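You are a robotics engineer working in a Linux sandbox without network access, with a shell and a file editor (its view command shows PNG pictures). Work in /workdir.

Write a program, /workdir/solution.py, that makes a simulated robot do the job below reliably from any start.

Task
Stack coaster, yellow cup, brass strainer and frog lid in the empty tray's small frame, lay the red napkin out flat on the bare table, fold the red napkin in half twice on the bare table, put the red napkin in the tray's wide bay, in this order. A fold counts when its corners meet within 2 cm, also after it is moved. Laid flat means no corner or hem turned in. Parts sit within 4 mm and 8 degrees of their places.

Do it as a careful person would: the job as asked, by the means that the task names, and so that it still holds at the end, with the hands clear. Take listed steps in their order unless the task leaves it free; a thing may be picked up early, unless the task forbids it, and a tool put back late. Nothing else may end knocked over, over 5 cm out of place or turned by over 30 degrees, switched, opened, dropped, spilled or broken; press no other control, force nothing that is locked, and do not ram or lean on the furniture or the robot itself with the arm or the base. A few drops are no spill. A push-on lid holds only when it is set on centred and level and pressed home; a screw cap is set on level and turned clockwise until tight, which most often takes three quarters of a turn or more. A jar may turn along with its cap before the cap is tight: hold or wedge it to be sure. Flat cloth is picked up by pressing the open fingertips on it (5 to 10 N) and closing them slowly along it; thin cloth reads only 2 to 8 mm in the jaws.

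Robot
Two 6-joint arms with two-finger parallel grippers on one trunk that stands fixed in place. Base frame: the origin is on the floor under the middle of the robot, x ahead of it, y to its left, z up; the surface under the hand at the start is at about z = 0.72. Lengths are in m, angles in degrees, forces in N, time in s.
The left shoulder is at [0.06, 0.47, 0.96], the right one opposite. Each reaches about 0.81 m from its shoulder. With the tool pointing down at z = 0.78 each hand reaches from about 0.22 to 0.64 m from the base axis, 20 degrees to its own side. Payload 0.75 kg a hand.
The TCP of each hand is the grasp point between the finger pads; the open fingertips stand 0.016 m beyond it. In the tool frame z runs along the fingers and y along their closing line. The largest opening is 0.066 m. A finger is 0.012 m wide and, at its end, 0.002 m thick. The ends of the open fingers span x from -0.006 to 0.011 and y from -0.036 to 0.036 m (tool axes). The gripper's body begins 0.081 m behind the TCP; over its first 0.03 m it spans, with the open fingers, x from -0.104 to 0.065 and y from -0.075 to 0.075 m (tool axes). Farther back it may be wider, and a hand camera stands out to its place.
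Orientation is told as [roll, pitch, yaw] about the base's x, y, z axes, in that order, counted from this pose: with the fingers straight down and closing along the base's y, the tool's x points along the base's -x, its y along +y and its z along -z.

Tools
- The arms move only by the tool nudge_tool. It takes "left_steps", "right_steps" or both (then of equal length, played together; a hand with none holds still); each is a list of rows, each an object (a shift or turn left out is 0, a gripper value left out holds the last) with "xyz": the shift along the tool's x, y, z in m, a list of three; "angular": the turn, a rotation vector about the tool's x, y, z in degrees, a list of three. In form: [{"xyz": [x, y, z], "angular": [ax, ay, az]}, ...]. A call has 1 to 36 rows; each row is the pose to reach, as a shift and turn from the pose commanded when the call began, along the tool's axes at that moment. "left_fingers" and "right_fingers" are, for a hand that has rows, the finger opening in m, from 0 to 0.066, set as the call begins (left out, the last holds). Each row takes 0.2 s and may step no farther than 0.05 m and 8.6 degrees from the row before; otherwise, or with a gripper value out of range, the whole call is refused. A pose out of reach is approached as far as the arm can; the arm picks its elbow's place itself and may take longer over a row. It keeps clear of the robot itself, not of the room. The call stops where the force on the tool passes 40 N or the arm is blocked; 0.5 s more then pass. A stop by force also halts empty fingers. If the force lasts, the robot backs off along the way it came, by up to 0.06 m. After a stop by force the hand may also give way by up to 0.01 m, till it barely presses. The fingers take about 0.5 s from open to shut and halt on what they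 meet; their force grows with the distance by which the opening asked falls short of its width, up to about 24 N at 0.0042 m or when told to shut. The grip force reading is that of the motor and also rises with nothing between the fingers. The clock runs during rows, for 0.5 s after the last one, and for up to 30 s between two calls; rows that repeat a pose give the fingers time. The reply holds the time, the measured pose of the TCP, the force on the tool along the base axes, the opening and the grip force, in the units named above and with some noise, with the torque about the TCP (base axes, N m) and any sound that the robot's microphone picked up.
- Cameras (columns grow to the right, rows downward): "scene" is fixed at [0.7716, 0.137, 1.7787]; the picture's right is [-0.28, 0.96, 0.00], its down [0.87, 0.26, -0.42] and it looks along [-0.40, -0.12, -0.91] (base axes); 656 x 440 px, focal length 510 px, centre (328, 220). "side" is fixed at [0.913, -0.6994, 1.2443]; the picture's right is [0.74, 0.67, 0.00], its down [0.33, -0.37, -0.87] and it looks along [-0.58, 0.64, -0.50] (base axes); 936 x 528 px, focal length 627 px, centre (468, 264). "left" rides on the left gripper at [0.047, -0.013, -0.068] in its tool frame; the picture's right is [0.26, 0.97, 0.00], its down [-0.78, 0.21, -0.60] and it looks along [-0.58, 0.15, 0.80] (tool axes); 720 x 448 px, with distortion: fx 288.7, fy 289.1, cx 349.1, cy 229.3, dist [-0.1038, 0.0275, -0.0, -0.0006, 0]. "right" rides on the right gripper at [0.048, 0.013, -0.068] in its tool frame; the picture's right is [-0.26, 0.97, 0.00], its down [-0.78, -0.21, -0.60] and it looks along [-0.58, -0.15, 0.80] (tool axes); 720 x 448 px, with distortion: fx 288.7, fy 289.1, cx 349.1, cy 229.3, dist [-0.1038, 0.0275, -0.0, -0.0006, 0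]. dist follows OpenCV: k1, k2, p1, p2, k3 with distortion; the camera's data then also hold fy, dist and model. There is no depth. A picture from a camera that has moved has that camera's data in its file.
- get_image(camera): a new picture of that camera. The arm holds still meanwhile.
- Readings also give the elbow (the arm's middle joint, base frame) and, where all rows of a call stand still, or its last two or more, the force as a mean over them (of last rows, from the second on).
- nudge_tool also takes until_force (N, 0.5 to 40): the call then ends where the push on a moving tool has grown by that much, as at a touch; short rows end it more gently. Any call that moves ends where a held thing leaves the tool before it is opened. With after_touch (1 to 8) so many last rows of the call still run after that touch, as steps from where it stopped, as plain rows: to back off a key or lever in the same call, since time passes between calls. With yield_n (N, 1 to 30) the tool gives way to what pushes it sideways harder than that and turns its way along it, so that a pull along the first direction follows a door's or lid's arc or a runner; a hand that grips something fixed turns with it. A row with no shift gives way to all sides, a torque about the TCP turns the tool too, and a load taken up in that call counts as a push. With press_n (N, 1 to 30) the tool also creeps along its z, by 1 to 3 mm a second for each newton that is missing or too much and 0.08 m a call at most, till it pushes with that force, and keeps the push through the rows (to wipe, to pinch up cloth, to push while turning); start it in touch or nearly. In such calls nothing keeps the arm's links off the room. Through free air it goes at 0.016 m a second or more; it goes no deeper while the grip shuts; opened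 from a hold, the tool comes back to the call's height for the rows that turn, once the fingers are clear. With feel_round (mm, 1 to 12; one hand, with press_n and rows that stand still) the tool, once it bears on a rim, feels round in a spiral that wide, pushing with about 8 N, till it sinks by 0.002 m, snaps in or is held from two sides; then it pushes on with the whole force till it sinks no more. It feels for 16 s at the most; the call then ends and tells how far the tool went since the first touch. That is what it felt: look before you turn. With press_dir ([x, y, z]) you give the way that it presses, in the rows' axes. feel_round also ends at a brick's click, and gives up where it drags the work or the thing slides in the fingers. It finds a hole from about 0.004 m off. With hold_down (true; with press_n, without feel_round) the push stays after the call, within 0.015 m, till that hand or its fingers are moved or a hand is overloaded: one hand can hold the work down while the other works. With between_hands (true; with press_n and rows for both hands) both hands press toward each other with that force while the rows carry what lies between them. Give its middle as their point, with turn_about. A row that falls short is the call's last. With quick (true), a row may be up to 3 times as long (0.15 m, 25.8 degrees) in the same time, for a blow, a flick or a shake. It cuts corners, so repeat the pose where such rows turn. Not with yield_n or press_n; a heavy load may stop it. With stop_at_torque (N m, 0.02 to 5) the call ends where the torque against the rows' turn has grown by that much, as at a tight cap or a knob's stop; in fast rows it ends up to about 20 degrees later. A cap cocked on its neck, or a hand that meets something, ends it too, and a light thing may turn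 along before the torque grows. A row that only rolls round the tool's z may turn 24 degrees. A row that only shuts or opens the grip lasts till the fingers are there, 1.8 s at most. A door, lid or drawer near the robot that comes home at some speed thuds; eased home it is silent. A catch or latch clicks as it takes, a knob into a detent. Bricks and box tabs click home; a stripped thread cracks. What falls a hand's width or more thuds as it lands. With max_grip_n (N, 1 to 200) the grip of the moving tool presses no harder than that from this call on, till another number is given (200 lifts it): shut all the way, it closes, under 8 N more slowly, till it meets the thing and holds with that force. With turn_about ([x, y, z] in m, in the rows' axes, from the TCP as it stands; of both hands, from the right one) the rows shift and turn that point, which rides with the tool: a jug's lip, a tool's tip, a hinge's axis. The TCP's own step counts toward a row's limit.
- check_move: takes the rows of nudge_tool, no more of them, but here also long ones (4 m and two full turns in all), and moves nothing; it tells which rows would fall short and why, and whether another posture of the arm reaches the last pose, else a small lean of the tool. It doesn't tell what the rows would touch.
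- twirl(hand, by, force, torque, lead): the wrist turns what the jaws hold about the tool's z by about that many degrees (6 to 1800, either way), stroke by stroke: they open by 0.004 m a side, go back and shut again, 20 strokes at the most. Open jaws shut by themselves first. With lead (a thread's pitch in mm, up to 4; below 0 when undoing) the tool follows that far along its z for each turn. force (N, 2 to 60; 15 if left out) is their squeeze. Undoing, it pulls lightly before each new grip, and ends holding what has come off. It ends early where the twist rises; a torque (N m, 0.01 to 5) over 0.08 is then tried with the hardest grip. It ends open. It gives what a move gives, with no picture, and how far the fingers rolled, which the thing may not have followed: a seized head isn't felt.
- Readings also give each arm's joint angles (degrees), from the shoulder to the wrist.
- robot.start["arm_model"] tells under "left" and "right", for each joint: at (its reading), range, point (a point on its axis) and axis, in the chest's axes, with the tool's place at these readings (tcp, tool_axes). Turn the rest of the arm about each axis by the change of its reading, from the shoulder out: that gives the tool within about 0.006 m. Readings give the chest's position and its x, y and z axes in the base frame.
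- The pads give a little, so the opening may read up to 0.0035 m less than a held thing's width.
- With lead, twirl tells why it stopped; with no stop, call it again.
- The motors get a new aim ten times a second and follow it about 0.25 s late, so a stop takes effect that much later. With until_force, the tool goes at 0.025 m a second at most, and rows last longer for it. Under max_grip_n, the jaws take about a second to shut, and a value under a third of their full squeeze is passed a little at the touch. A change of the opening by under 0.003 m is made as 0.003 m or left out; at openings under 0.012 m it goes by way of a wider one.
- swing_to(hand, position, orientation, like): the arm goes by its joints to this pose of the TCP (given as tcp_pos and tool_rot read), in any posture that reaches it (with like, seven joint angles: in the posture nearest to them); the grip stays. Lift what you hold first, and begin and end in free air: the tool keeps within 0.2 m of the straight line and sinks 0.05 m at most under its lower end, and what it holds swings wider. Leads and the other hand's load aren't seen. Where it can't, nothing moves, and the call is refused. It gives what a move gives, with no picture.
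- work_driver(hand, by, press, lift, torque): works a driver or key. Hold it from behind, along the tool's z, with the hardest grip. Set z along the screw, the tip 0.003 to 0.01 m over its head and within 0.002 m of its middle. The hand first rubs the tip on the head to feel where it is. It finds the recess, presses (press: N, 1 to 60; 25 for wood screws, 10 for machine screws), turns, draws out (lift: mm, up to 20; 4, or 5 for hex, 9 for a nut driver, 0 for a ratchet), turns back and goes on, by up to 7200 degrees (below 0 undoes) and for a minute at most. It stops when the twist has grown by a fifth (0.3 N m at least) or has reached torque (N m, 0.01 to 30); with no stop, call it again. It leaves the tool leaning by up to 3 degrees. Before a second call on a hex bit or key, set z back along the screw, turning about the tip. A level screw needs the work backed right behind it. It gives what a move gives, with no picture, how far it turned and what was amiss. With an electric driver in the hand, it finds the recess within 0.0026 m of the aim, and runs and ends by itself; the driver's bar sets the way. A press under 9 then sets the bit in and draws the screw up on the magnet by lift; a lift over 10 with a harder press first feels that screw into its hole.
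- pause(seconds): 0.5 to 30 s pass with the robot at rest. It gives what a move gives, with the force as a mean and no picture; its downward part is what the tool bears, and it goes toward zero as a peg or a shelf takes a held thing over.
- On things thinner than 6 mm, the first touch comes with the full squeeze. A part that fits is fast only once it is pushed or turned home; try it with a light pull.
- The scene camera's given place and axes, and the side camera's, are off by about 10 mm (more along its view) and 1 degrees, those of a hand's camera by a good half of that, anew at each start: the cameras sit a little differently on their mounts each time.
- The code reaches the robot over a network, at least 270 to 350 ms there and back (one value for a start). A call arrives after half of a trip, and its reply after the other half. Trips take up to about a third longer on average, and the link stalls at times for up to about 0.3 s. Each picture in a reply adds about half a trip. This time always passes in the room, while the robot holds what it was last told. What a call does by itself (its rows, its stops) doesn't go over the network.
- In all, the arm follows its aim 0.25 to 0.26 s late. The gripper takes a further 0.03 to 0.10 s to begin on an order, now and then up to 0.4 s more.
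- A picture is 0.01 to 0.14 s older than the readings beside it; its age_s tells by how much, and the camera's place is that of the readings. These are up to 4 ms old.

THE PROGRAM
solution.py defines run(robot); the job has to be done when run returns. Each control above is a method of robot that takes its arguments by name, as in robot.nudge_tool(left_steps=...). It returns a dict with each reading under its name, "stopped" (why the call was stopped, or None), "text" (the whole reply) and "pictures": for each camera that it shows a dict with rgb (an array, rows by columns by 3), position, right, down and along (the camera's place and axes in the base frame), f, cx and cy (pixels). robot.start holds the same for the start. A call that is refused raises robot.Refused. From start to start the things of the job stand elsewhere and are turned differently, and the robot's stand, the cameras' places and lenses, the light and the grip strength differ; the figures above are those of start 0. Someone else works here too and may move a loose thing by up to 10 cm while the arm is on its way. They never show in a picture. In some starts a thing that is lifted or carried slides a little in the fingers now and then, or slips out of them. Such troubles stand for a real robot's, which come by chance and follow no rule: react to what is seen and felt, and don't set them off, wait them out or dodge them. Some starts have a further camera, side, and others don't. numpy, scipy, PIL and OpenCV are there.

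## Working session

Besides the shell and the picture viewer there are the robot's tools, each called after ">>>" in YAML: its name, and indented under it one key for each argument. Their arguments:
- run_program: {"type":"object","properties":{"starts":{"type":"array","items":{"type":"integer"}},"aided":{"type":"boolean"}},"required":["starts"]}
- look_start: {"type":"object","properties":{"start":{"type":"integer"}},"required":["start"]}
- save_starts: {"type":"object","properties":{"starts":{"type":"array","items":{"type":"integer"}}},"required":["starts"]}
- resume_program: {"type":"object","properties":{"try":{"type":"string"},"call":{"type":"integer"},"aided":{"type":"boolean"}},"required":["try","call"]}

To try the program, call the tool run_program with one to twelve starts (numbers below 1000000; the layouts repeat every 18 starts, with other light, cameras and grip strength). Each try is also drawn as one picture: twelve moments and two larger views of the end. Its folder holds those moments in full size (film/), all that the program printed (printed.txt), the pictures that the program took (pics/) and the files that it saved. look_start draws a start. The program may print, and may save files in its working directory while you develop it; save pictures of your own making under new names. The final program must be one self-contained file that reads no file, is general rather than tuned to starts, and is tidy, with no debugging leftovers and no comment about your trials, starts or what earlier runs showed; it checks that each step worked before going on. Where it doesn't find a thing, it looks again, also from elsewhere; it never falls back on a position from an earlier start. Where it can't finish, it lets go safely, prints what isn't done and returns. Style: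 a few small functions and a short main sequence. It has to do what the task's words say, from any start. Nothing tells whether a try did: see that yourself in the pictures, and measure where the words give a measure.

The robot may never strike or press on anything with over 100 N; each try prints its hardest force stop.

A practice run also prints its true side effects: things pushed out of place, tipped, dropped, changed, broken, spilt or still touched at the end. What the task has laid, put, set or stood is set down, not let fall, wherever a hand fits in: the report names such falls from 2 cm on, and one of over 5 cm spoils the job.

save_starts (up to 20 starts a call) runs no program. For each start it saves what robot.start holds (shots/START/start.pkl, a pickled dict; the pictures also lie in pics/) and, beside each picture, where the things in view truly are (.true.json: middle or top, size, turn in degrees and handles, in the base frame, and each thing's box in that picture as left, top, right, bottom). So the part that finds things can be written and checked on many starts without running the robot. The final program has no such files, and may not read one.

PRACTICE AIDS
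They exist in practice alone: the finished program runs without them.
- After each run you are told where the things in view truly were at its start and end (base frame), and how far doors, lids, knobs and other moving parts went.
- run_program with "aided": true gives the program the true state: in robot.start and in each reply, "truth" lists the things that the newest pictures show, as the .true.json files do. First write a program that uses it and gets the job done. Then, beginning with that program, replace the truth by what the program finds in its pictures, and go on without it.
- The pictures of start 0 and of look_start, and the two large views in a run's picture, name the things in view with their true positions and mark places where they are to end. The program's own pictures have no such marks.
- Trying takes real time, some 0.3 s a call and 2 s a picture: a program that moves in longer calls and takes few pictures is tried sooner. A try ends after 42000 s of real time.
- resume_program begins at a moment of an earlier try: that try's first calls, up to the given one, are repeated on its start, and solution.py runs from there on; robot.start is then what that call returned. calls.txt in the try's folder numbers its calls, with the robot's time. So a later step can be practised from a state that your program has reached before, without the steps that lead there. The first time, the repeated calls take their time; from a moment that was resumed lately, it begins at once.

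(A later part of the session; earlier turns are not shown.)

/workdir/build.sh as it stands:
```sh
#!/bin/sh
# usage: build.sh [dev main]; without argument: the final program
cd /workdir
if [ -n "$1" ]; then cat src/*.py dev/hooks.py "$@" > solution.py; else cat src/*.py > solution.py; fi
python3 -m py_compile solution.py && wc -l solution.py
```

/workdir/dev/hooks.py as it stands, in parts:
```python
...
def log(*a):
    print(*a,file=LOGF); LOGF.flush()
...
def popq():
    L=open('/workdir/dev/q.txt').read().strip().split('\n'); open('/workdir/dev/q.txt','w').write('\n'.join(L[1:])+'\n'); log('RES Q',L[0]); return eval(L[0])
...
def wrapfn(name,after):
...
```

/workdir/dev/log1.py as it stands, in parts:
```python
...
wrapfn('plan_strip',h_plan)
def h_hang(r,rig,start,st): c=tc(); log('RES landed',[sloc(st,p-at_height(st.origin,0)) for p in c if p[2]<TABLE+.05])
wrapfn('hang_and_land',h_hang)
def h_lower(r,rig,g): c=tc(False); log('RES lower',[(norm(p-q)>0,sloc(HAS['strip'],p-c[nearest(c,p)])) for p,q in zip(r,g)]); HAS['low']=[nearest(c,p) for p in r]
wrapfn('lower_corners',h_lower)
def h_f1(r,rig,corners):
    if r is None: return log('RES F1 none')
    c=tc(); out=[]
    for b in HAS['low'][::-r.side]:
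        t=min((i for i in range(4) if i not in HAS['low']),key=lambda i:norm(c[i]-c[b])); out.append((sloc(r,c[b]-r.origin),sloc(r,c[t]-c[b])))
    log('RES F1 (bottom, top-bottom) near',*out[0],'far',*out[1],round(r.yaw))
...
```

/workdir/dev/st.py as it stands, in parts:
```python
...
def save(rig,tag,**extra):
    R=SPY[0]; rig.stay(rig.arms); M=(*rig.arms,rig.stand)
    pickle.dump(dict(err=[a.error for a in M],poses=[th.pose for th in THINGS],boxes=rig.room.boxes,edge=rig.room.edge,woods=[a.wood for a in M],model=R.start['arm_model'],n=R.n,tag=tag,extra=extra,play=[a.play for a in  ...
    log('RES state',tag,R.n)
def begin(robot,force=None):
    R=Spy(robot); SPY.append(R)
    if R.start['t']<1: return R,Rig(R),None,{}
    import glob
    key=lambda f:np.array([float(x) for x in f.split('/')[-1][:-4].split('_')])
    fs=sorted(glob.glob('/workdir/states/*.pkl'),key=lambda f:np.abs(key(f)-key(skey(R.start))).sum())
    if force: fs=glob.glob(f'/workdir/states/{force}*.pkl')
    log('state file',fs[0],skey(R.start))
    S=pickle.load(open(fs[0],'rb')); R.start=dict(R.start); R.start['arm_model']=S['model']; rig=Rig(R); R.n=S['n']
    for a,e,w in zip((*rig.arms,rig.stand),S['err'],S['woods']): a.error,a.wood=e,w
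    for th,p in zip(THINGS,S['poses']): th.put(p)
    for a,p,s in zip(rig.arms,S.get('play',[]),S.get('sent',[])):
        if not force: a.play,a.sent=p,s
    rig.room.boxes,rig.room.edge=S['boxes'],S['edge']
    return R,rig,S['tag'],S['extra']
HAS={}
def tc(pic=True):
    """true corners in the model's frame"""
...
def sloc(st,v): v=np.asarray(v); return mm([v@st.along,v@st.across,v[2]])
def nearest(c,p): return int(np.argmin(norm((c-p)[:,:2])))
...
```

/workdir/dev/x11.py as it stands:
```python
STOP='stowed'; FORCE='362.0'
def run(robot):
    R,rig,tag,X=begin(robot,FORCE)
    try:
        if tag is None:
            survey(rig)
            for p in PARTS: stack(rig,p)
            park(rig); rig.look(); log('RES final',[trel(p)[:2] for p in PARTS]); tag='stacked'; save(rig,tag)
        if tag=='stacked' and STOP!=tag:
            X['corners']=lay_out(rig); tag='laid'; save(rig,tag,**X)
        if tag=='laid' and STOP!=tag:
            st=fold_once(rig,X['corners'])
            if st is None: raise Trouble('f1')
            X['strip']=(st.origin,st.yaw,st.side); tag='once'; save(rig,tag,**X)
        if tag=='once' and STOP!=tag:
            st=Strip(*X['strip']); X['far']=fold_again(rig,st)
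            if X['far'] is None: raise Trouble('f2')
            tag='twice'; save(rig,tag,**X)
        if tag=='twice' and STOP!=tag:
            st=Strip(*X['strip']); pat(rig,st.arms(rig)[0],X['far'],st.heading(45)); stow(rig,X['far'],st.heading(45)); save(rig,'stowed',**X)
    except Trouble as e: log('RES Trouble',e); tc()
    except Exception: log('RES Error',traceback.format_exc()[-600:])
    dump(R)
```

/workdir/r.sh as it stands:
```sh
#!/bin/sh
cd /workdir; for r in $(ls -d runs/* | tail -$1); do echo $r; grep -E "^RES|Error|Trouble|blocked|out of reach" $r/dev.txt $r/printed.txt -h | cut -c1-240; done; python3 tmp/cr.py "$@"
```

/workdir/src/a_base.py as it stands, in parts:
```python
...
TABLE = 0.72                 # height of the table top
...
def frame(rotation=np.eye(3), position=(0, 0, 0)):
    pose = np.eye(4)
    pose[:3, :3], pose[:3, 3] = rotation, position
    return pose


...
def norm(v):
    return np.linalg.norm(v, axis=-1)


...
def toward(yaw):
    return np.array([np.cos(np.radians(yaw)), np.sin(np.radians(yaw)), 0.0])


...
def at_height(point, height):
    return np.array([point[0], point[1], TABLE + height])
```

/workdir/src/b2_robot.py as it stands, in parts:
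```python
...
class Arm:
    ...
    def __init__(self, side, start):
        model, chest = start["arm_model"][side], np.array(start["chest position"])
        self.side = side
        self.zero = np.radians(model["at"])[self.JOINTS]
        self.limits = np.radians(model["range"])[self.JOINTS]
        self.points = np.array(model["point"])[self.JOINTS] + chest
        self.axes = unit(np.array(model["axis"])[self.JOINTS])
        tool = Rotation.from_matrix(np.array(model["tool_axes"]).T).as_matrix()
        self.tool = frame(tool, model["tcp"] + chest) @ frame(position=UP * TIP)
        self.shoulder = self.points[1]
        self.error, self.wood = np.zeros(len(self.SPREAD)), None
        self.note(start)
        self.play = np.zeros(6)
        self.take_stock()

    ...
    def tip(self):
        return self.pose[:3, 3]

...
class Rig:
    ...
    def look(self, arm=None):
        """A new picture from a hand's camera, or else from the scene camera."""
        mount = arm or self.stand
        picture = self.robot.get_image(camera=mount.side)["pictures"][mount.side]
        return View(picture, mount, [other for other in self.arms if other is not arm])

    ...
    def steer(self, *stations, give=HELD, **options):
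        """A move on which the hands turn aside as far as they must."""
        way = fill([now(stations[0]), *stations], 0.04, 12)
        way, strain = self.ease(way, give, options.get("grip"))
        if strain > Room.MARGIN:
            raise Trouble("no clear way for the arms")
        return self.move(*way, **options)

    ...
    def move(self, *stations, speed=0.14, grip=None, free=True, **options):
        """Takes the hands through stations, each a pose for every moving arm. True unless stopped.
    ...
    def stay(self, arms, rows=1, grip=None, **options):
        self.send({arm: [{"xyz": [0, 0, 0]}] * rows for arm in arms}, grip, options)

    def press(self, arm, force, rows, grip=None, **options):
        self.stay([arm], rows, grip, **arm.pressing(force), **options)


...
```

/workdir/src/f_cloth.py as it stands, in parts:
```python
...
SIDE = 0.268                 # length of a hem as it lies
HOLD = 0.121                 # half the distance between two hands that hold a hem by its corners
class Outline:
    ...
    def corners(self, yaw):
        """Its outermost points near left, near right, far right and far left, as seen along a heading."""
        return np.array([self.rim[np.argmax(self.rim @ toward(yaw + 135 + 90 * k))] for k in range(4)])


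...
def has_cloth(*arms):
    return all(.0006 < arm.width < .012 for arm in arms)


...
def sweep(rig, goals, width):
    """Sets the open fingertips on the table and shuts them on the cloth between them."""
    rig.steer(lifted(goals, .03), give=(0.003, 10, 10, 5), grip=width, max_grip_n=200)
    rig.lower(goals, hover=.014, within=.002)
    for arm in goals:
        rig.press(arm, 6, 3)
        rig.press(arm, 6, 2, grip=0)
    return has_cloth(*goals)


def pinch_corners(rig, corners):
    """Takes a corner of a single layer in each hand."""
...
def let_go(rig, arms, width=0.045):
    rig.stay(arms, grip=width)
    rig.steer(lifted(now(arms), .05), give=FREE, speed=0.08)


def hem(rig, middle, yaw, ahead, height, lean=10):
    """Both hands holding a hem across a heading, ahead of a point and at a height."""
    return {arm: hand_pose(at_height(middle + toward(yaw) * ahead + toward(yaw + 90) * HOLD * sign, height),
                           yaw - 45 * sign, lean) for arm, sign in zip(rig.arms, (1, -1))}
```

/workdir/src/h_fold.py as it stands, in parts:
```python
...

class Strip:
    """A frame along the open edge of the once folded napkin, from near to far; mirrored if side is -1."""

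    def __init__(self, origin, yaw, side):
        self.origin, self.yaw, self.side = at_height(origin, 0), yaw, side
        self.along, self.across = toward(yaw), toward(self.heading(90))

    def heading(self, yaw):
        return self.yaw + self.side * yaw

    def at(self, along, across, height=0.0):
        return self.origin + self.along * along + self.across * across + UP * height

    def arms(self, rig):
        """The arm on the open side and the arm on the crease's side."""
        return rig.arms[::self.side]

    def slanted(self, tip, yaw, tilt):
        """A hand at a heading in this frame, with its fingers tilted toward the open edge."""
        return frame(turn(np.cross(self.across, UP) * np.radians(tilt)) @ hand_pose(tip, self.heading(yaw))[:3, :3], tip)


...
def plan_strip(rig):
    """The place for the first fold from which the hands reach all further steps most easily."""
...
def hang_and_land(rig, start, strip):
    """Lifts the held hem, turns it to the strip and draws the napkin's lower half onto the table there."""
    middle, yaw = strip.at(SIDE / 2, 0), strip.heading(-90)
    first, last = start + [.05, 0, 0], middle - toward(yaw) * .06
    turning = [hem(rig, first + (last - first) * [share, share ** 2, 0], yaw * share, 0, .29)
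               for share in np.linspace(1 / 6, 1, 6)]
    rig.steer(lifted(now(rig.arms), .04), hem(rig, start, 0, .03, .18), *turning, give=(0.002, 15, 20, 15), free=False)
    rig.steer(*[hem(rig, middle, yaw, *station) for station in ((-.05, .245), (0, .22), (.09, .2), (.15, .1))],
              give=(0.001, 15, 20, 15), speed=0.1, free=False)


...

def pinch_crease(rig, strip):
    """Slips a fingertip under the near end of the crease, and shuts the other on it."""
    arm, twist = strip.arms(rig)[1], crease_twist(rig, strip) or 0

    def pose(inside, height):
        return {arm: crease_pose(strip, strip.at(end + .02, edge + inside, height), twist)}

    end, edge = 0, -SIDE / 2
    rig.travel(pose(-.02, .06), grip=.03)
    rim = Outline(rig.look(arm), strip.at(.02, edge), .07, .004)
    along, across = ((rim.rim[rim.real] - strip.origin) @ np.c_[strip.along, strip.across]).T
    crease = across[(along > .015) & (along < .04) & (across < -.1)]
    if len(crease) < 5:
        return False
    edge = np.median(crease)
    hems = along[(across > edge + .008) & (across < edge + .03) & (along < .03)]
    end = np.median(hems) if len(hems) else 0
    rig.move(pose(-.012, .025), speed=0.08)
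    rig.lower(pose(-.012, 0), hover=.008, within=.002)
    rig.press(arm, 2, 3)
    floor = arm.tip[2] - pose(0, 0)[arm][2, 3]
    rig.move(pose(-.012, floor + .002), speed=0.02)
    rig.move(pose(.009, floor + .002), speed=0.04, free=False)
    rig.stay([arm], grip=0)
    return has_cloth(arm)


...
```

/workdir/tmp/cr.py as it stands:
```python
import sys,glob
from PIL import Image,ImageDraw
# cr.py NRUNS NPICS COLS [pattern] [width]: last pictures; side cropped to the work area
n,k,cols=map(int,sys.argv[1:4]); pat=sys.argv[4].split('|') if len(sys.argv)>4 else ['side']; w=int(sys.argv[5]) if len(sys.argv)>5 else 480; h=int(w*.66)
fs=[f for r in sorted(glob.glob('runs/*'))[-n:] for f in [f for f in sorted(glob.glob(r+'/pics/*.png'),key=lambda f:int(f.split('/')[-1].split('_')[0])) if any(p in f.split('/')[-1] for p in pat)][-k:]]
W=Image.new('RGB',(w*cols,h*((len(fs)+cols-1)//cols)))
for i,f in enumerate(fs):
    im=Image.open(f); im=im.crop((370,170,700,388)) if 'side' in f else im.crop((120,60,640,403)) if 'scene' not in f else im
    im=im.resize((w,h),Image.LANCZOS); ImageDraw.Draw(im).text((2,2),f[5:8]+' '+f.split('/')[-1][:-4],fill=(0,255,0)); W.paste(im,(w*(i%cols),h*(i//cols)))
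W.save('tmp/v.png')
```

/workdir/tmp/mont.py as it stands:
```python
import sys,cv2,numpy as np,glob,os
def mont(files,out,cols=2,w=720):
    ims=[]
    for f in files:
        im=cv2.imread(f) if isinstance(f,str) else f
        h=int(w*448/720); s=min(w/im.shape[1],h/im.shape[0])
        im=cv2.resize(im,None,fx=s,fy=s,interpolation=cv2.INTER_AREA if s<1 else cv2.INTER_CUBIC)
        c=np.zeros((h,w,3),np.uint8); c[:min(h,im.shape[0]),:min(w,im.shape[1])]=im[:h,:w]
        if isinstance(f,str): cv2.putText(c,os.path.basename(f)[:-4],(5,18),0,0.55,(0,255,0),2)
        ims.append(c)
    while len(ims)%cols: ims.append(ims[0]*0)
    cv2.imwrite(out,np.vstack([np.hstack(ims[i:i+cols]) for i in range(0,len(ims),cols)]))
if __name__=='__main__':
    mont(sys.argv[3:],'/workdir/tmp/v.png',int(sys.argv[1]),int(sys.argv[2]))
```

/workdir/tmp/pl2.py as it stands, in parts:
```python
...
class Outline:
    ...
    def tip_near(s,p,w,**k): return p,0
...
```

>>> resume_program:
  try: "runs/078_start1"
  call: 270
  aided: true

```text
start 1: the program ran to its end; ended at 550 s after 37 calls; force stops 0; side effects: none; picture: runs/086_start1/film.png
truly, at the start (base frame, m): wooden coaster middle [0.575, 0.3, 0.728], turned -81.0 degrees; yellow guest cup middle [0.564, 0.192, 0.745], turned -87.0 degrees; brass strainer middle [0.48, 0.098, 0.736], turned -136.0 degrees; frog lid middle [0.374, 0.106, 0.737], turned -177.0 degrees; red napkin middle [0.407, -0.265, 0.738], its own corners [[0.317, -0.209, 0.749], [0.343, -0.345, 0.748], [0.499, -0.321, 0.725], [0.462, -0.175, 0.73]], 31% lying open; bare table top [0.493, 0.04, 0.72], turned -90.0 degrees; tray's wide bay top [0.385, 0.364, 0.726], turned -90.0 degrees; bamboo dish middle [0.41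, -0.265, 0.731], turned -77.0 degrees; guest tray middle [0.385, 0.32, 0.728], turned -90.0 degrees; spare wooden slat middle [0.692, 0.385, 0.886], turned -90.0 degrees; white tea cup middle [0.702, 0.458, 0.872], turned 145.0 degrees
truly, at the end (base frame, m): wooden coaster middle [0.384, 0.22, 0.734], turned -90.0 degrees; yellow guest cup middle [0.385, 0.22, 0.765], turned -167.0 degrees; brass strainer middle [0.386, 0.221, 0.784], turned -131.0 degrees; frog lid middle [0.386, 0.222, 0.811], turned -155.0 degrees; red napkin middle [0.437, 0.016, 0.725], its own corners [[0.53, 0.14, 0.721], [0.524, 0.132, 0.722], [0.298, 0.026, 0.725], [0.289, 0.01, 0.721]], 48% lying open; bare table top [0.493, 0.04, 0.72], turned -90.0 degrees; tray's wide bay top [0.385, 0.36, 0.726], turned -90.0 degrees; bamboo dish middle [0.41, -0.265, 0.731], turned -77.0 degrees; guest tray middle [0.385, 0.316, 0.728], turned -90.0 degrees; white-rimmed tasting cup middle [0.795, 0.153, 0.754], turned -160.0 degrees; pitted tasting cup middle [0.827, 0.057, 0.756], turned 175.0 degrees; moss-glazed tasting cup middle [0.799, -0.031, 0.754], turned 150.0 degrees; wooden tea tray middle [0.815, 0.015, 0.73], turned -91.0 degrees; spare wooden slat middle [0.692, 0.385, 0.886], turned -90.0 degrees; black tasting cup middle [0.824, -0.13, 0.756], turned 125.0 degrees; white tea cup middle [0.702, 0.458, 0.872], turned 145.0 degrees
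truly, parts that move: tea scale tare button slides from 0 (shut) to 2 (open) mm: -0 at the start, -0 to -0 on the way, -0 at the end
```

```bash
cd /workdir; ./r.sh 1 12 4 'side' 400 | grep -v "overview"
```

```text
runs/086_start1
RES laid [268, 264, 255, 273] [371, 379] true [272. 266. 263. 275.] [386. 375.] (0.95, 0.734) [[4, -1], [8, 1], [0, 1], [0, -1]]
RES state laid 213
RES strip [0.2888 0.0548] 20 1
RES  close [('l', 1, [2, -3, -3], -32), ('r', 2, [5, 2, 1], 56)]
RES  sweep True [('l', 0.0017, 'hd-43 t10>-43', [3, -4, -1], [[18, 0, -3]]), ('r', 0.002, 'hd47 t10>47', [0, 3, -4], [[19, 4, -11]])]
RES landed [[264, -8, 1], [-11, -39, 1]]
RES lower [(np.True_, [-1, 1, 2]), (np.True_, [5, -3, 2])]
RES F1 (bottom, top-bottom) near [-4, 3, 1] [12, 7, 7] far [270, 8, 1] [-9, -4, 1] 27
RES state once 237
RES  crease False 0.0 [14, -102, 11] hd28 t35>117
RES F2 none
RES Trouble f2
```

View /workdir/tmp/v.png

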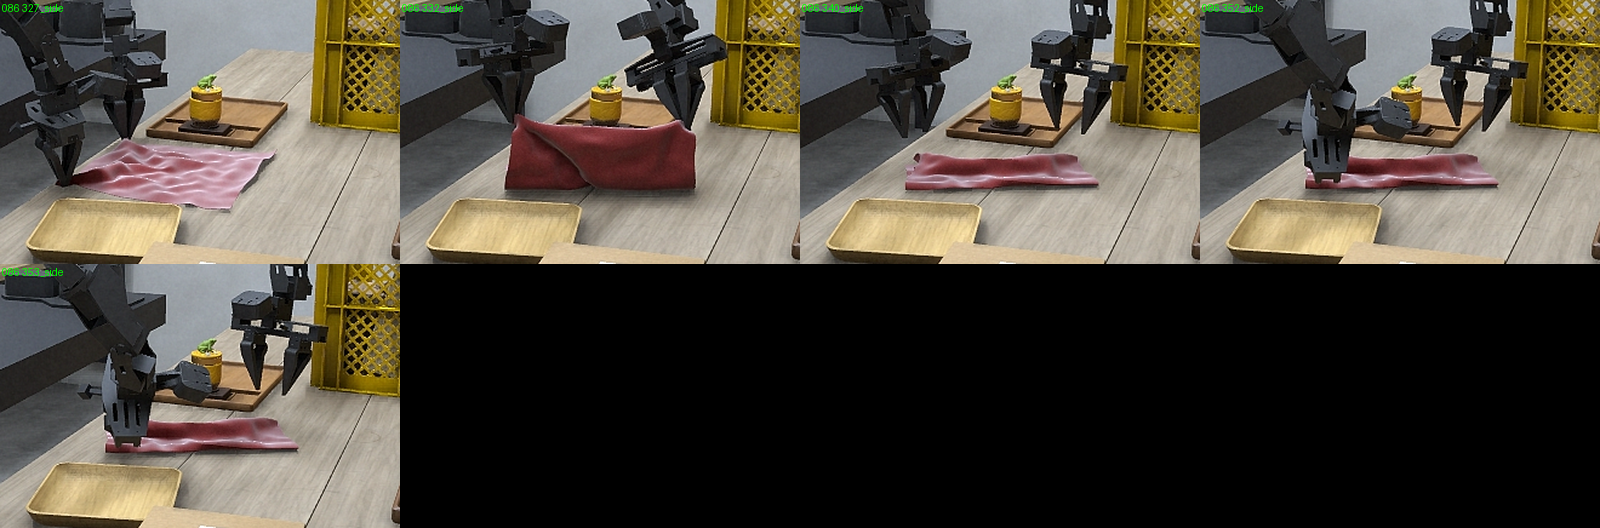

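```bash
cd /workdir && ls runs/086_start1/pics/*.png | tail -8 | tr '\n' ' '; python3 tmp/mont.py 2 780 $(ls runs/086_start1/pics/*_{left,right}.png | sort -t/ -k4 -n | tail -3) runs/086_start1/film/$(ls runs/086_start1/film | tail -1); grep -A30 "RES state once" runs/086_start1/dev.txt | grep -v ease | sed -e 's/\[.left_mean.*//' -e "s/'press_dir': \[[^]]*\]//" | cut -c1-150
```

```text
runs/086_start1/pics/327_side.png runs/086_start1/pics/332_side.png runs/086_start1/pics/334_left.png runs/086_start1/pics/335_right.png runs/086_start1/pics/340_side.png runs/086_start1/pics/343_right.png runs/086_start1/pics/352_side.png runs/086_start1/pics/353_side.png RES state once 237
#238 t=539.6 rt=330 23 {'right_fingers': 0.03} r:[0.3749, -0.117, 0.8119][35.8, -0.2, 30.7] F[0.9, 0.2, 3.1] w0.0302  
   miss r [-1.3 -1.2  5.9]
#239 pic {'camera': 'right'}
#240 t=541.6 rt=332 3 {} r:[0.362, -0.1037, 0.7705][35.0, 0.0, 30.8] F[2.3, 0.7, 2.3] w0.0302  
   miss r [ 0.2  1.6 -1. ]
#241 t=542.8 rt=333 2 {} r:[0.3619, -0.1057, 0.7542][34.9, -0.5, 30.8] F[1.1, 0.7, 3.2] w0.0302  
   miss r [ 0.4 -0.5 -0.5]
#242 t=544.0 rt=334 2 {} r:[0.3632, -0.1041, 0.7467][35.2, -0.5, 30.7] F[-5.4, -3.4, 3.5] w0.0302  
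   miss r [ 1.7  1.1 -0. ]
#243 t=545.5 rt=335 3 {'press_n': 2, } r:[0.3633, -0.1041, 0.7435][35.2, -0.5, 30.9] F[-4.5, -2.9, 3.6] w0.0302  
#244 t=546.5 rt=335 1 {} r:[0.3599, -0.1072, 0.7433][35.1, 0.2, 30.5] F[6.9, 5.2, -6.4] w0.0302  
   miss r [-1.6 -2.1 -2.3]
#245 t=547.9 rt=337 3 {} r:[0.353, -0.0862, 0.7474][35.1, -0.6, 31.0] F[-4.1, -4.3, 4.6] w0.0302  
   miss r [0.9 0.6 2.1]
#246 t=549.2 rt=339 1 {'right_fingers': 0.0} r:[0.3533, -0.0851, 0.7476][35.1, -0.7, 30.9] F[-4.3, -4.2, 4.0] w0.0  
#247 pic {'camera': 'side'}
RES F2 none
RES Trouble f2
#248 pic {'camera': 'side'}
```

View /workdir/tmp/v.png

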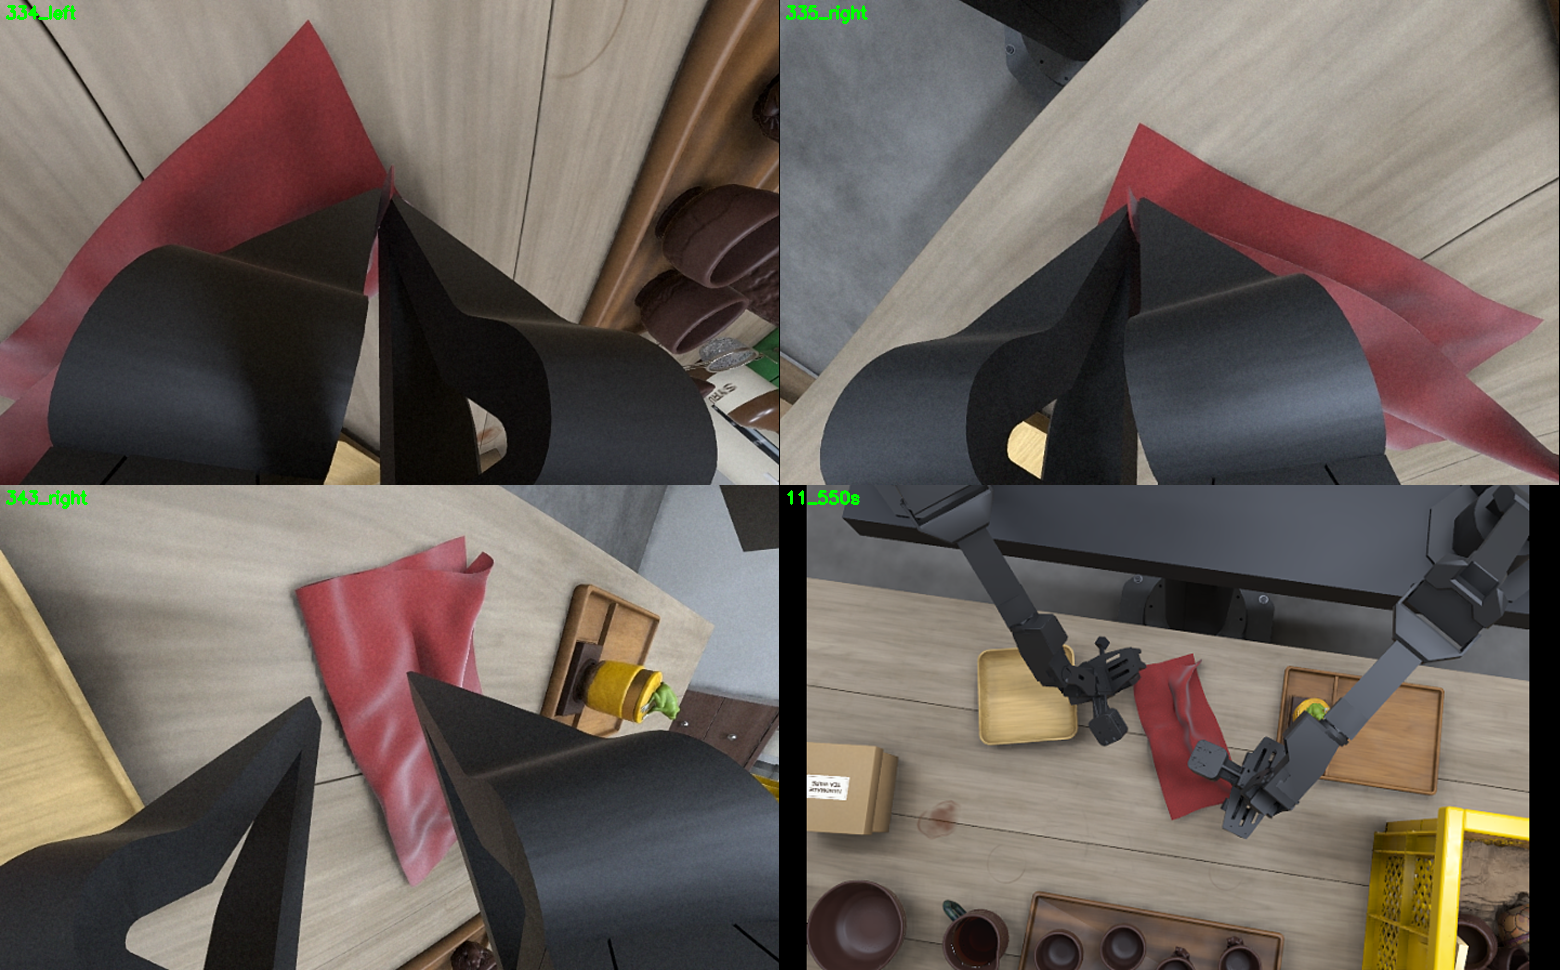

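```bash
cd /workdir && python3 - <<'E'
p='src/h_fold.py'; s=open(p).read()
old=s[s.index("    rig.steer(*[hem(rig, middle, yaw, *station) for station in ((-.05, .245)"):s.index("def pinch_crease")]
new='''    rig.steer(*[hem(rig, middle, yaw, *station) for station in ((-.05, .245), (0, .22), (.09, .19, -10))],
              give=(0.001, 15, 20, 15), speed=0.1, free=False)


def lower_hem(rig, middle, yaw):
    """The middle of the hem that lies on the table under the hands, the heading across it and its corners."""
    guesses = [middle + toward(yaw + 90) * SIDE / 2 * sign for sign in (1, -1)]
    found = [Outline(rig.look(arm), guess, .08).tip_near(guess, .06, span=16) for arm, guess in zip(rig.arms, guesses)]
    left, right = (guess if tip is None else tip[0] for tip, guess in zip(found, guesses))
    return (left + right) / 2, heading(left - right) - 90, (right, left)


def fold_once(rig, corners):
    """Folds the flat napkin in half and returns the strip's frame."""
    strip, yaw = plan_strip(rig), heading(corners[0] - corners[1]) - 90
    if not pinch_corners(rig, {rig.left: (corners[0], yaw - 45), rig.right: (corners[1], yaw + 45)}):
        return None
    hang_and_land(rig, corners[:2].mean(0), strip)
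    middle, yaw = strip.at(SIDE / 2, 0), strip.heading(-90)
    for way in (((.16, .09), (.133, .105), (.093, .095, 0), (.058, .073, -15)), ((.031, .043, 0), (P.get('s1', .012), P.get('z1', .014)))):
        middle, yaw, ends = lower_hem(rig, middle, yaw)
        rig.steer(*[hem(rig, middle, yaw, *station) for station in way], speed=0.07, free=False)
    let_go(rig, rig.arms)
    near, far = ends[::strip.side]
    return Strip(near, heading(far - near), strip.side)


'''
s=s.replace(old,new)
old=s[s.index("    rig.move(pose(-.012, .025), speed=0.08)"):s.index("    rig.stay([arm], grip=0)\n    return has_cloth(arm)")]
new='''    rig.move(pose(-.028, .025), pose(-.028, .002), speed=0.06)
    rig.press(arm, 2, 3)
    floor = arm.tip[2] - pose(0, 0)[arm][2, 3]
    for inside in (-.016, -.005, .009):
        rig.move(pose(inside, floor + .0015), speed=0.04)
'''
s=s.replace(old,new)
s=s.replace("\n\nclass Strip:","\nP = {}\n\n\nclass Strip:",1)
open(p,'w').write(s)
p='dev/log1.py'; s=open(p).read()
old=s[s.index("def h_lower"):s.index("def h_f1")]
new='''def h_lower(r,rig,m,y):
    c=tc(False); st=HAS['strip']; E=r[2][::-1]; log('RES lower',[(sloc(st,p-st.origin)[:2],sloc(st,p-c[nearest(c,p)])[:2]) for p in E]); HAS['low']=[nearest(c,p) for p in E]
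wrapfn('lower_hem',h_lower)
'''
s=s.replace(old,new).replace("def h_hang(r,rig,start,st): c=tc(); log('RES landed',[sloc(st,p-at_height(st.origin,0)) for p in c if p[2]<TABLE+.05])","def h_hang(r,rig,start,st): c=tc()")
open(p,'w').write(s)
p='dev/x11.py'; s=open(p).read()
s=s.replace("STOP='stowed'; FORCE='362.0'\n","").replace("    R,rig,tag,X=begin(robot,FORCE)","    global HOLD\n    P.update(popq() if robot.start['t']>1 else {}); STOP=P.get('stop'); HOLD=P.get('hold',HOLD)\n    R,rig,tag,X=begin(robot,P.get('force'))")
open(p,'w').write(s)
E
cat > dev/q.txt <<'E'
dict(hold=.126)
E
./build.sh dev/st.py dev/log1.py dev/x11.py; grep -n "" runs/086_start1/calls.txt | sed -n '270,274p'; ls states
```

```text
1685 solution.py
270:270 486.9 s get_image
271:271 487.4 s get_image
272:272 488.6 s nudge_tool
273:273 492.8 s nudge_tool
274:274 493.1 s get_image
279.3_66_-15.pkl
302.1_68_-15.pkl
322.7_69_-15.pkl
359.6_69_-16.pkl
362.0_68_-17.pkl
488.6_68_-16.pkl
534.1_33_49.pkl
623.5_67_-16.pkl
```

>>> resume_program:
  try: "runs/086_start1"
  call: 272
  aided: true

```text
start 1: the program ran to its end; ended at 551 s after 35 calls; force stops 0; side effects: guest napkin is still touched; picture: runs/087_start1/film.png
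truly, at the start (base frame, m): wooden coaster middle [0.575, 0.3, 0.728], turned -81.0 degrees; yellow guest cup middle [0.564, 0.192, 0.745], turned -87.0 degrees; brass strainer middle [0.48, 0.098, 0.736], turned -136.0 degrees; frog lid middle [0.374, 0.106, 0.737], turned -177.0 degrees; red napkin middle [0.407, -0.265, 0.738], its own corners [[0.317, -0.209, 0.749], [0.343, -0.345, 0.748], [0.499, -0.321, 0.725], [0.462, -0.175, 0.73]], 31% lying open; bare table top [0.493, 0.04, 0.72], turned -90.0 degrees; tray's wide bay top [0.385, 0.364, 0.726], turned -90.0 degrees; bamboo dish middle [0.41, -0.265, 0.731], turned -77.0 degrees; guest tray middle [0.385, 0.32, 0.728], turned -90.0 degrees; spare wooden slat middle [0.692, 0.385, 0.886], turned -90.0 degrees; white tea cup middle [0.702, 0.458, 0.872], turned 145.0 degrees
truly, at the end (base frame, m): wooden coaster middle [0.384, 0.22, 0.734], turned -90.0 degrees; yellow guest cup middle [0.385, 0.22, 0.765], turned -167.0 degrees; brass strainer middle [0.386, 0.221, 0.784], turned -131.0 degrees; frog lid middle [0.386, 0.222, 0.811], turned -155.0 degrees; red napkin middle [0.432, 0.021, 0.724], its own corners [[0.498, 0.162, 0.721], [0.515, 0.146, 0.721], [0.288, -0.002, 0.727], [0.285, -0.001, 0.721]], 50% lying open; bare table top [0.493, 0.04, 0.72], turned -90.0 degrees; tray's wide bay top [0.385, 0.36, 0.726], turned -90.0 degrees; bamboo dish middle [0.41, -0.265, 0.731], turned -77.0 degrees; guest tray middle [0.385, 0.316, 0.728], turned -90.0 degrees; white-rimmed tasting cup middle [0.795, 0.153, 0.754], turned -160.0 degrees; pitted tasting cup middle [0.827, 0.057, 0.756], turned 175.0 degrees; wooden tea tray middle [0.815, 0.015, 0.73], turned -91.0 degrees; moss-glazed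 tasting cup middle [0.799, -0.031, 0.754], turned 150.0 degrees; spare wooden slat middle [0.692, 0.385, 0.886], turned -90.0 degrees; white tea cup middle [0.702, 0.458, 0.872], turned 145.0 degrees; two-frog rock figurine middle [0.781, 0.422, 0.823], turned -90.0 degrees
truly, parts that move: tea scale tare button slides from 0 (shut) to 2 (open) mm: -0 at the start, -0 to -0 on the way, -0 at the end
```

```bash
cd /workdir; ./r.sh 1 12 4 'side' 400 | grep -v "overview"
```

```text
runs/087_start1
RES Q dict(hold=.126)
RES strip [0.2888 0.0548] 20 1
RES  close [('l', 1, [2, -3, -3], -29), ('r', 2, [5, 2, 1], 56)]
RES  sweep True [('l', 0.002, 'hd-43 t10>-43', [-3, -2, -2], [[21, 0, -4]]), ('r', 0.002, 'hd47 t10>47', [1, 5, -5], [[20, 4, -12]])]
RES lower [([268, 0], [12, -4]), ([-9, -44], [4, -4])]
RES lower [([262, -1], [7, -9]), ([-9, -48], [5, -3])]
RES F1 (bottom, top-bottom) near [-8, 1, 1] [2, -2, 6] far [256, 38, 1] [7, -21, 0] 30
RES state once 238
RES  crease False 0.0 [20, -105, 13] hd30 t35>119
RES F2 none
RES Trouble f2
```

View /workdir/tmp/v.png

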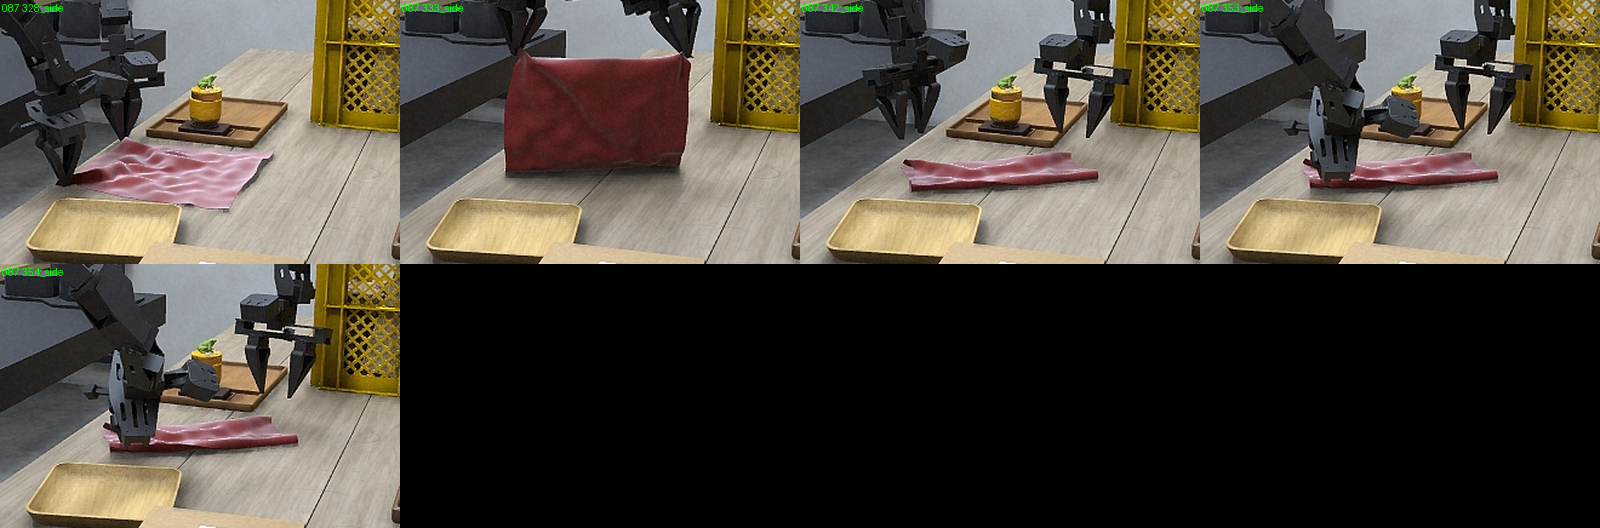

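```bash
cd /workdir && python3 tmp/mont.py 3 520 $(ls runs/087_start1/pics/*_{left,right}.png | sort -t/ -k4 -n | tail -5) runs/087_start1/film/$(ls runs/087_start1/film | tail -1); grep -A30 "RES state once" runs/087_start1/dev.txt | grep -v ease | sed -e 's/\[.left_mean.*//' -e "s/'press_dir': \[[^]]*\]//" | cut -c1-130; grep -B12 "RES F1" runs/087_start1/dev.txt | grep "miss\|ease"
```

```text
RES state once 238
#239 t=540.9 rt=99 23 {'right_fingers': 0.03} r:[0.3798, -0.1215, 0.8092][35.6, -0.3, 32.6] F[1.6, 0.9, 3.3] w0.0302  
   miss r [-0.5 -2.5  3.1]
#240 pic {'camera': 'right'}
#241 t=543.4 rt=101 6 {} r:[0.3796, -0.1187, 0.751][35.3, -0.3, 33.4] F[-5.4, -4.0, 4.0] w0.0302  
   miss r [1.1 2.4 2.3]
#242 t=544.9 rt=102 3 {'press_n': 2, } r:[0.3798, -0.1183, 0.7473][35.3, -0.3, 33.5] F[-4.8, -4.1, 4.0] w0.0302  
#243 t=546.1 rt=102 2 {} r:[0.3695, -0.1119, 0.7451][35.2, 0.2, 33.2] F[8.2, 5.0, -6.1] w0.0302  
   miss r [-3.1 -1.2 -3.7]
#244 t=547.3 rt=103 2 {} r:[0.3694, -0.1002, 0.75][35.2, -0.6, 33.6] F[0.2, -0.1, -4.2] w0.0302  
   miss r [2.2 1.2 1.4]
#245 t=548.5 rt=106 2 {} r:[0.3628, -0.0885, 0.7504][34.8, -0.9, 33.3] F[-2.0, -2.2, 2.5] w0.0302  
   miss r [2.6 0.9 1.9]
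#246 t=550.0 rt=109 1 {'right_fingers': 0.0} r:[0.3627, -0.0886, 0.75][34.8, -0.7, 33.1] F[-3.3, -2.6, 2.7] w0.0  
#247 pic {'camera': 'side'}
RES F2 none
RES Trouble f2
#248 pic {'camera': 'side'}
   ease 0.5 ['hd-105 t13>-91', 'hd-15 t10>-15']
   miss l [ -6.7  -2.4 -11. ]
   miss r [ 4.6 -3.2 -4.6]
   ease 0.0 ['hd-104 t13>-96', 'hd-15 t10>-15']
   miss l [ -1.1   4.3 -12.7]
   miss r [ -1.3  -2.7 -10.1]
```

View /workdir/tmp/v.png

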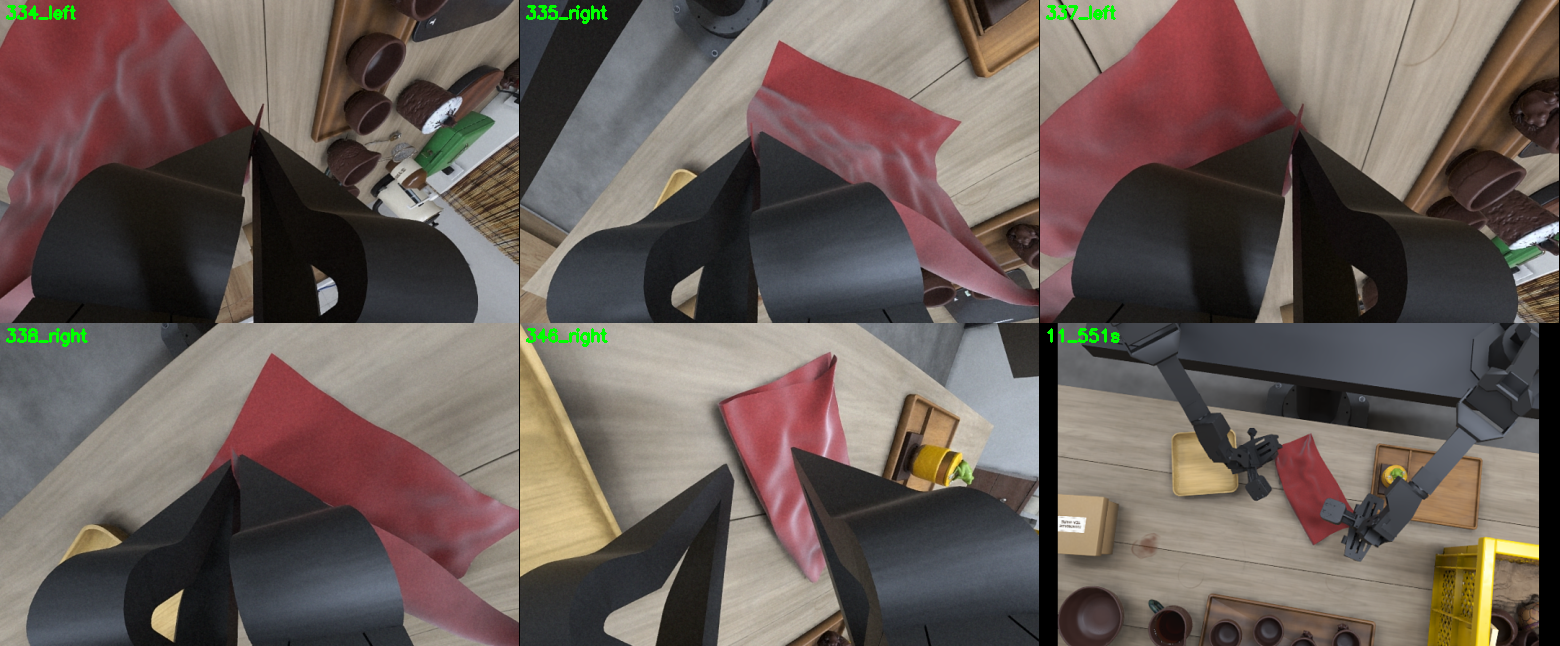

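```bash
cd /workdir && python3 - <<'E'
p='src/b2_robot.py'; s=open(p).read()
s=s.replace("self.error, self.wood = np.zeros(len(self.SPREAD)), None\n","self.error, self.wood = np.zeros(len(self.SPREAD)), None\n        self.floor = 0.0             # how high the fingertips seem to be when they touch the table\n")
open(p,'w').write(s)
p='src/f_cloth.py'; s=open(p).read()
s=s.replace("""        rig.press(arm, 6, 3)
        rig.press(arm, 6, 2, grip=0)""","""        rig.press(arm, 6, 3)
        arm.floor = np.clip(arm.tip[2] - goals[arm][2, 3] + .001, -.005, .002)
        rig.press(arm, 6, 2, grip=0)""")
s=s.replace("def hem(rig, middle, yaw, ahead, height, lean=10):","def hem(rig, middle, yaw, ahead, height, lean=10, half=HOLD):")
s=s.replace("toward(yaw + 90) * HOLD * sign, height),","toward(yaw + 90) * half * sign, height + arm.floor),")
open(p,'w').write(s)
p='src/h_fold.py'; s=open(p).read()
old=s[s.index("    rig.steer(*[hem(rig, middle, yaw, *station) for station in ((-.05, .245)"):s.index("def lower_hem")]
new='''    rig.steer(hem(rig, middle, yaw, -.055, .27, half=HOLD + P.get('pull', .007)), give=(0.001, 15, 20, 15), speed=0.05, free=False)
    half = norm(rig.left.tip - rig.right.tip) / 2 - P.get('slack', 0)
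    rig.steer(*[hem(rig, middle, yaw, *station, half) for station in ((-.05, .245, 10), (0, .22, 10), (.07, .195, -20))],
              give=(0.001, 15, 20, 15), speed=0.1)
    return half


'''
s=s.replace(old,new)
old=s[s.index("    hang_and_land(rig, corners"):s.index("    let_go(rig, rig.arms)\n    near")]
new='''    half = hang_and_land(rig, corners[:2].mean(0), strip)
    middle, yaw = strip.at(SIDE / 2, 0), strip.heading(-90)
    for way in (((.09, .18, 0), (.16, .09, 10), (.133, .105, 10), (.093, .095, 0), (.05, .068, -15)), ((.031, .043, 0),)):
        middle, yaw, ends = lower_hem(rig, middle, yaw)
        rig.steer(*[hem(rig, middle, yaw, *station, half) for station in way], speed=0.07)
    rig.steer(hem(rig, middle, yaw, P.get('s1', .012), P.get('z1', .014), 10, half), speed=0.04)
'''
s=s.replace(old,new)
old=s[s.index("    rig.move(pose(-.028, .025)"):s.index("    rig.stay([arm], grip=0)\n    return has_cloth(arm)")]
new='''    rig.move(pose(-.036, .025), pose(-.036, arm.floor + .002), speed=0.06)
    rig.press(arm, 5, 4)
    floor = arm.tip[2] - pose(0, 0)[arm][2, 3]
    for inside, hover in ((-.027, .003), (-.016, .001), (-.005, .0005), (.009, .0005)):
        rig.move(pose(inside, floor + hover), speed=0.04)
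'''
s=s.replace(old,new)
open(p,'w').write(s)
p='dev/st.py'; s=open(p).read()
s=s.replace("play=[a.play","floor=[a.floor for a in rig.arms],play=[a.play").replace("    rig.room.boxes,rig.room.edge=S","    for a,f in zip(rig.arms,S.get('floor',[])): a.floor=f\n    rig.room.boxes,rig.room.edge=S")
open(p,'w').write(s)
p='dev/log1.py'; s=open(p).read()
s=s.replace("def h_hang(r,rig,start,st): c=tc()","def h_hang(r,rig,start,st): c=tc(); log('RES half',round(r,4),[a.width for a in rig.arms])")
open(p,'w').write(s)
E
cat > dev/q.txt <<'E'
dict()
E
sed -i 's/    global HOLD\n//; s/; HOLD=P.get(.hold.,HOLD)//' dev/x11.py; ./build.sh dev/st.py dev/log1.py dev/x11.py
```

```text
1692 solution.py
```

>>> resume_program:
  try: "runs/086_start1"
  call: 272
  aided: true

```text
start 1: the program ran to its end; ended at 664 s after 85 calls; force stops 1, the hardest at 42 N; side effects: none; picture: runs/088_start1/film.png
truly, at the start (base frame, m): wooden coaster middle [0.575, 0.3, 0.728], turned -81.0 degrees; yellow guest cup middle [0.564, 0.192, 0.745], turned -87.0 degrees; brass strainer middle [0.48, 0.098, 0.736], turned -136.0 degrees; frog lid middle [0.374, 0.106, 0.737], turned -177.0 degrees; red napkin middle [0.407, -0.265, 0.738], its own corners [[0.317, -0.209, 0.749], [0.343, -0.345, 0.748], [0.499, -0.321, 0.725], [0.462, -0.175, 0.73]], 31% lying open; bare table top [0.493, 0.04, 0.72], turned -90.0 degrees; tray's wide bay top [0.385, 0.364, 0.726], turned -90.0 degrees; bamboo dish middle [0.41, -0.265, 0.731], turned -77.0 degrees; guest tray middle [0.385, 0.32, 0.728], turned -90.0 degrees; spare wooden slat middle [0.692, 0.385, 0.886], turned -90.0 degrees; white tea cup middle [0.702, 0.458, 0.872], turned 145.0 degrees
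truly, at the end (base frame, m): wooden coaster middle [0.384, 0.22, 0.734], turned -90.0 degrees; yellow guest cup middle [0.385, 0.22, 0.765], turned -167.0 degrees; brass strainer middle [0.386, 0.221, 0.784], turned -131.0 degrees; frog lid middle [0.386, 0.222, 0.811], turned -155.0 degrees; red napkin middle [0.335, 0.385, 0.739], its own corners [[0.306, 0.352, 0.74], [0.418, 0.288, 0.729], [0.46, 0.305, 0.733], [0.33, 0.456, 0.721]], 40% lying open; bare table top [0.493, 0.04, 0.72], turned -90.0 degrees; tray's wide bay top [0.385, 0.36, 0.726], turned -90.0 degrees; guest tray middle [0.385, 0.316, 0.728], turned -90.0 degrees; bamboo dish middle [0.41, -0.265, 0.731], turned -77.0 degrees
truly, parts that move: tea scale tare button slides from 0 (shut) to 2 (open) mm: -0 at the start, -0 to -0 on the way, -0 at the end
```

```bash
cd /workdir; ./r.sh 1 12 4 'side' 400 | grep -v "overview"
```

```text
runs/088_start1
RES Q dict()
RES strip [0.2888 0.0548] 20 1
RES  close [('l', 1, [2, -3, -3], -33), ('r', 2, [5, 1, 1], 60)]
RES  sweep True [('l', 0.0017, 'hd-43 t10>-43', [3, 0, -2], [[18, 0, -4]]), ('r', 0.0017, 'hd47 t10>47', [5, -3, -4], [[18, 4, -11]])]
RES half 0.123 [0.0017, 0.0014]
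RES lower [([262, -50], [1, 10]), ([-7, -5], [5, -5])]
RES lower [([260, -50], [1, -14]), ([-12, -17], [4, -4])]
RES F1 (bottom, top-bottom) near [-5, 3, 1] [6, -2, 3] far [269, 20, 1] [-1, -18, 1] 13
RES state once 240
RES  crease True 0.0017 [17, -102, 9] hd13 t35>103
RES  close [('l', 3, [2, -2, 2], -30)]
RES  sweep True [('l', 0.0026, 'hd-32 t30>-32', [0, -4, -1], [[18, 3, -25], [23, -5, -14]])]
RES  far True [-6, 23] [[0, 4, 1], [-2, -11, 2]]
RES  far False [0, 0] [[5, 2, 1], [1, -12, 2]]
RES F2 50 [[9, 0, 1], [4, -13, 2], [-10, 21, 19], [-31, 5, 31]]
RES state twice 274
RES pat 46 [[9, 0, 1], [3, -12, 2], [-9, 23, 12], [-29, 8, 27]]
RES  close [('l', 0, [1, 1, 2], -130)]
RES  sweep True [('l', 0.002, 'hd58 t0>0', [1, -2, 2], [[-12, -10, 0], [0, 1, 0], [-15, 11, -13], [-3, 7, 0]])]
RES STOW True 199 [[-55, 96, 1], [33, -72, 9], [75, -55, 13], [-79, -8, 20]]
RES state stowed 298
```

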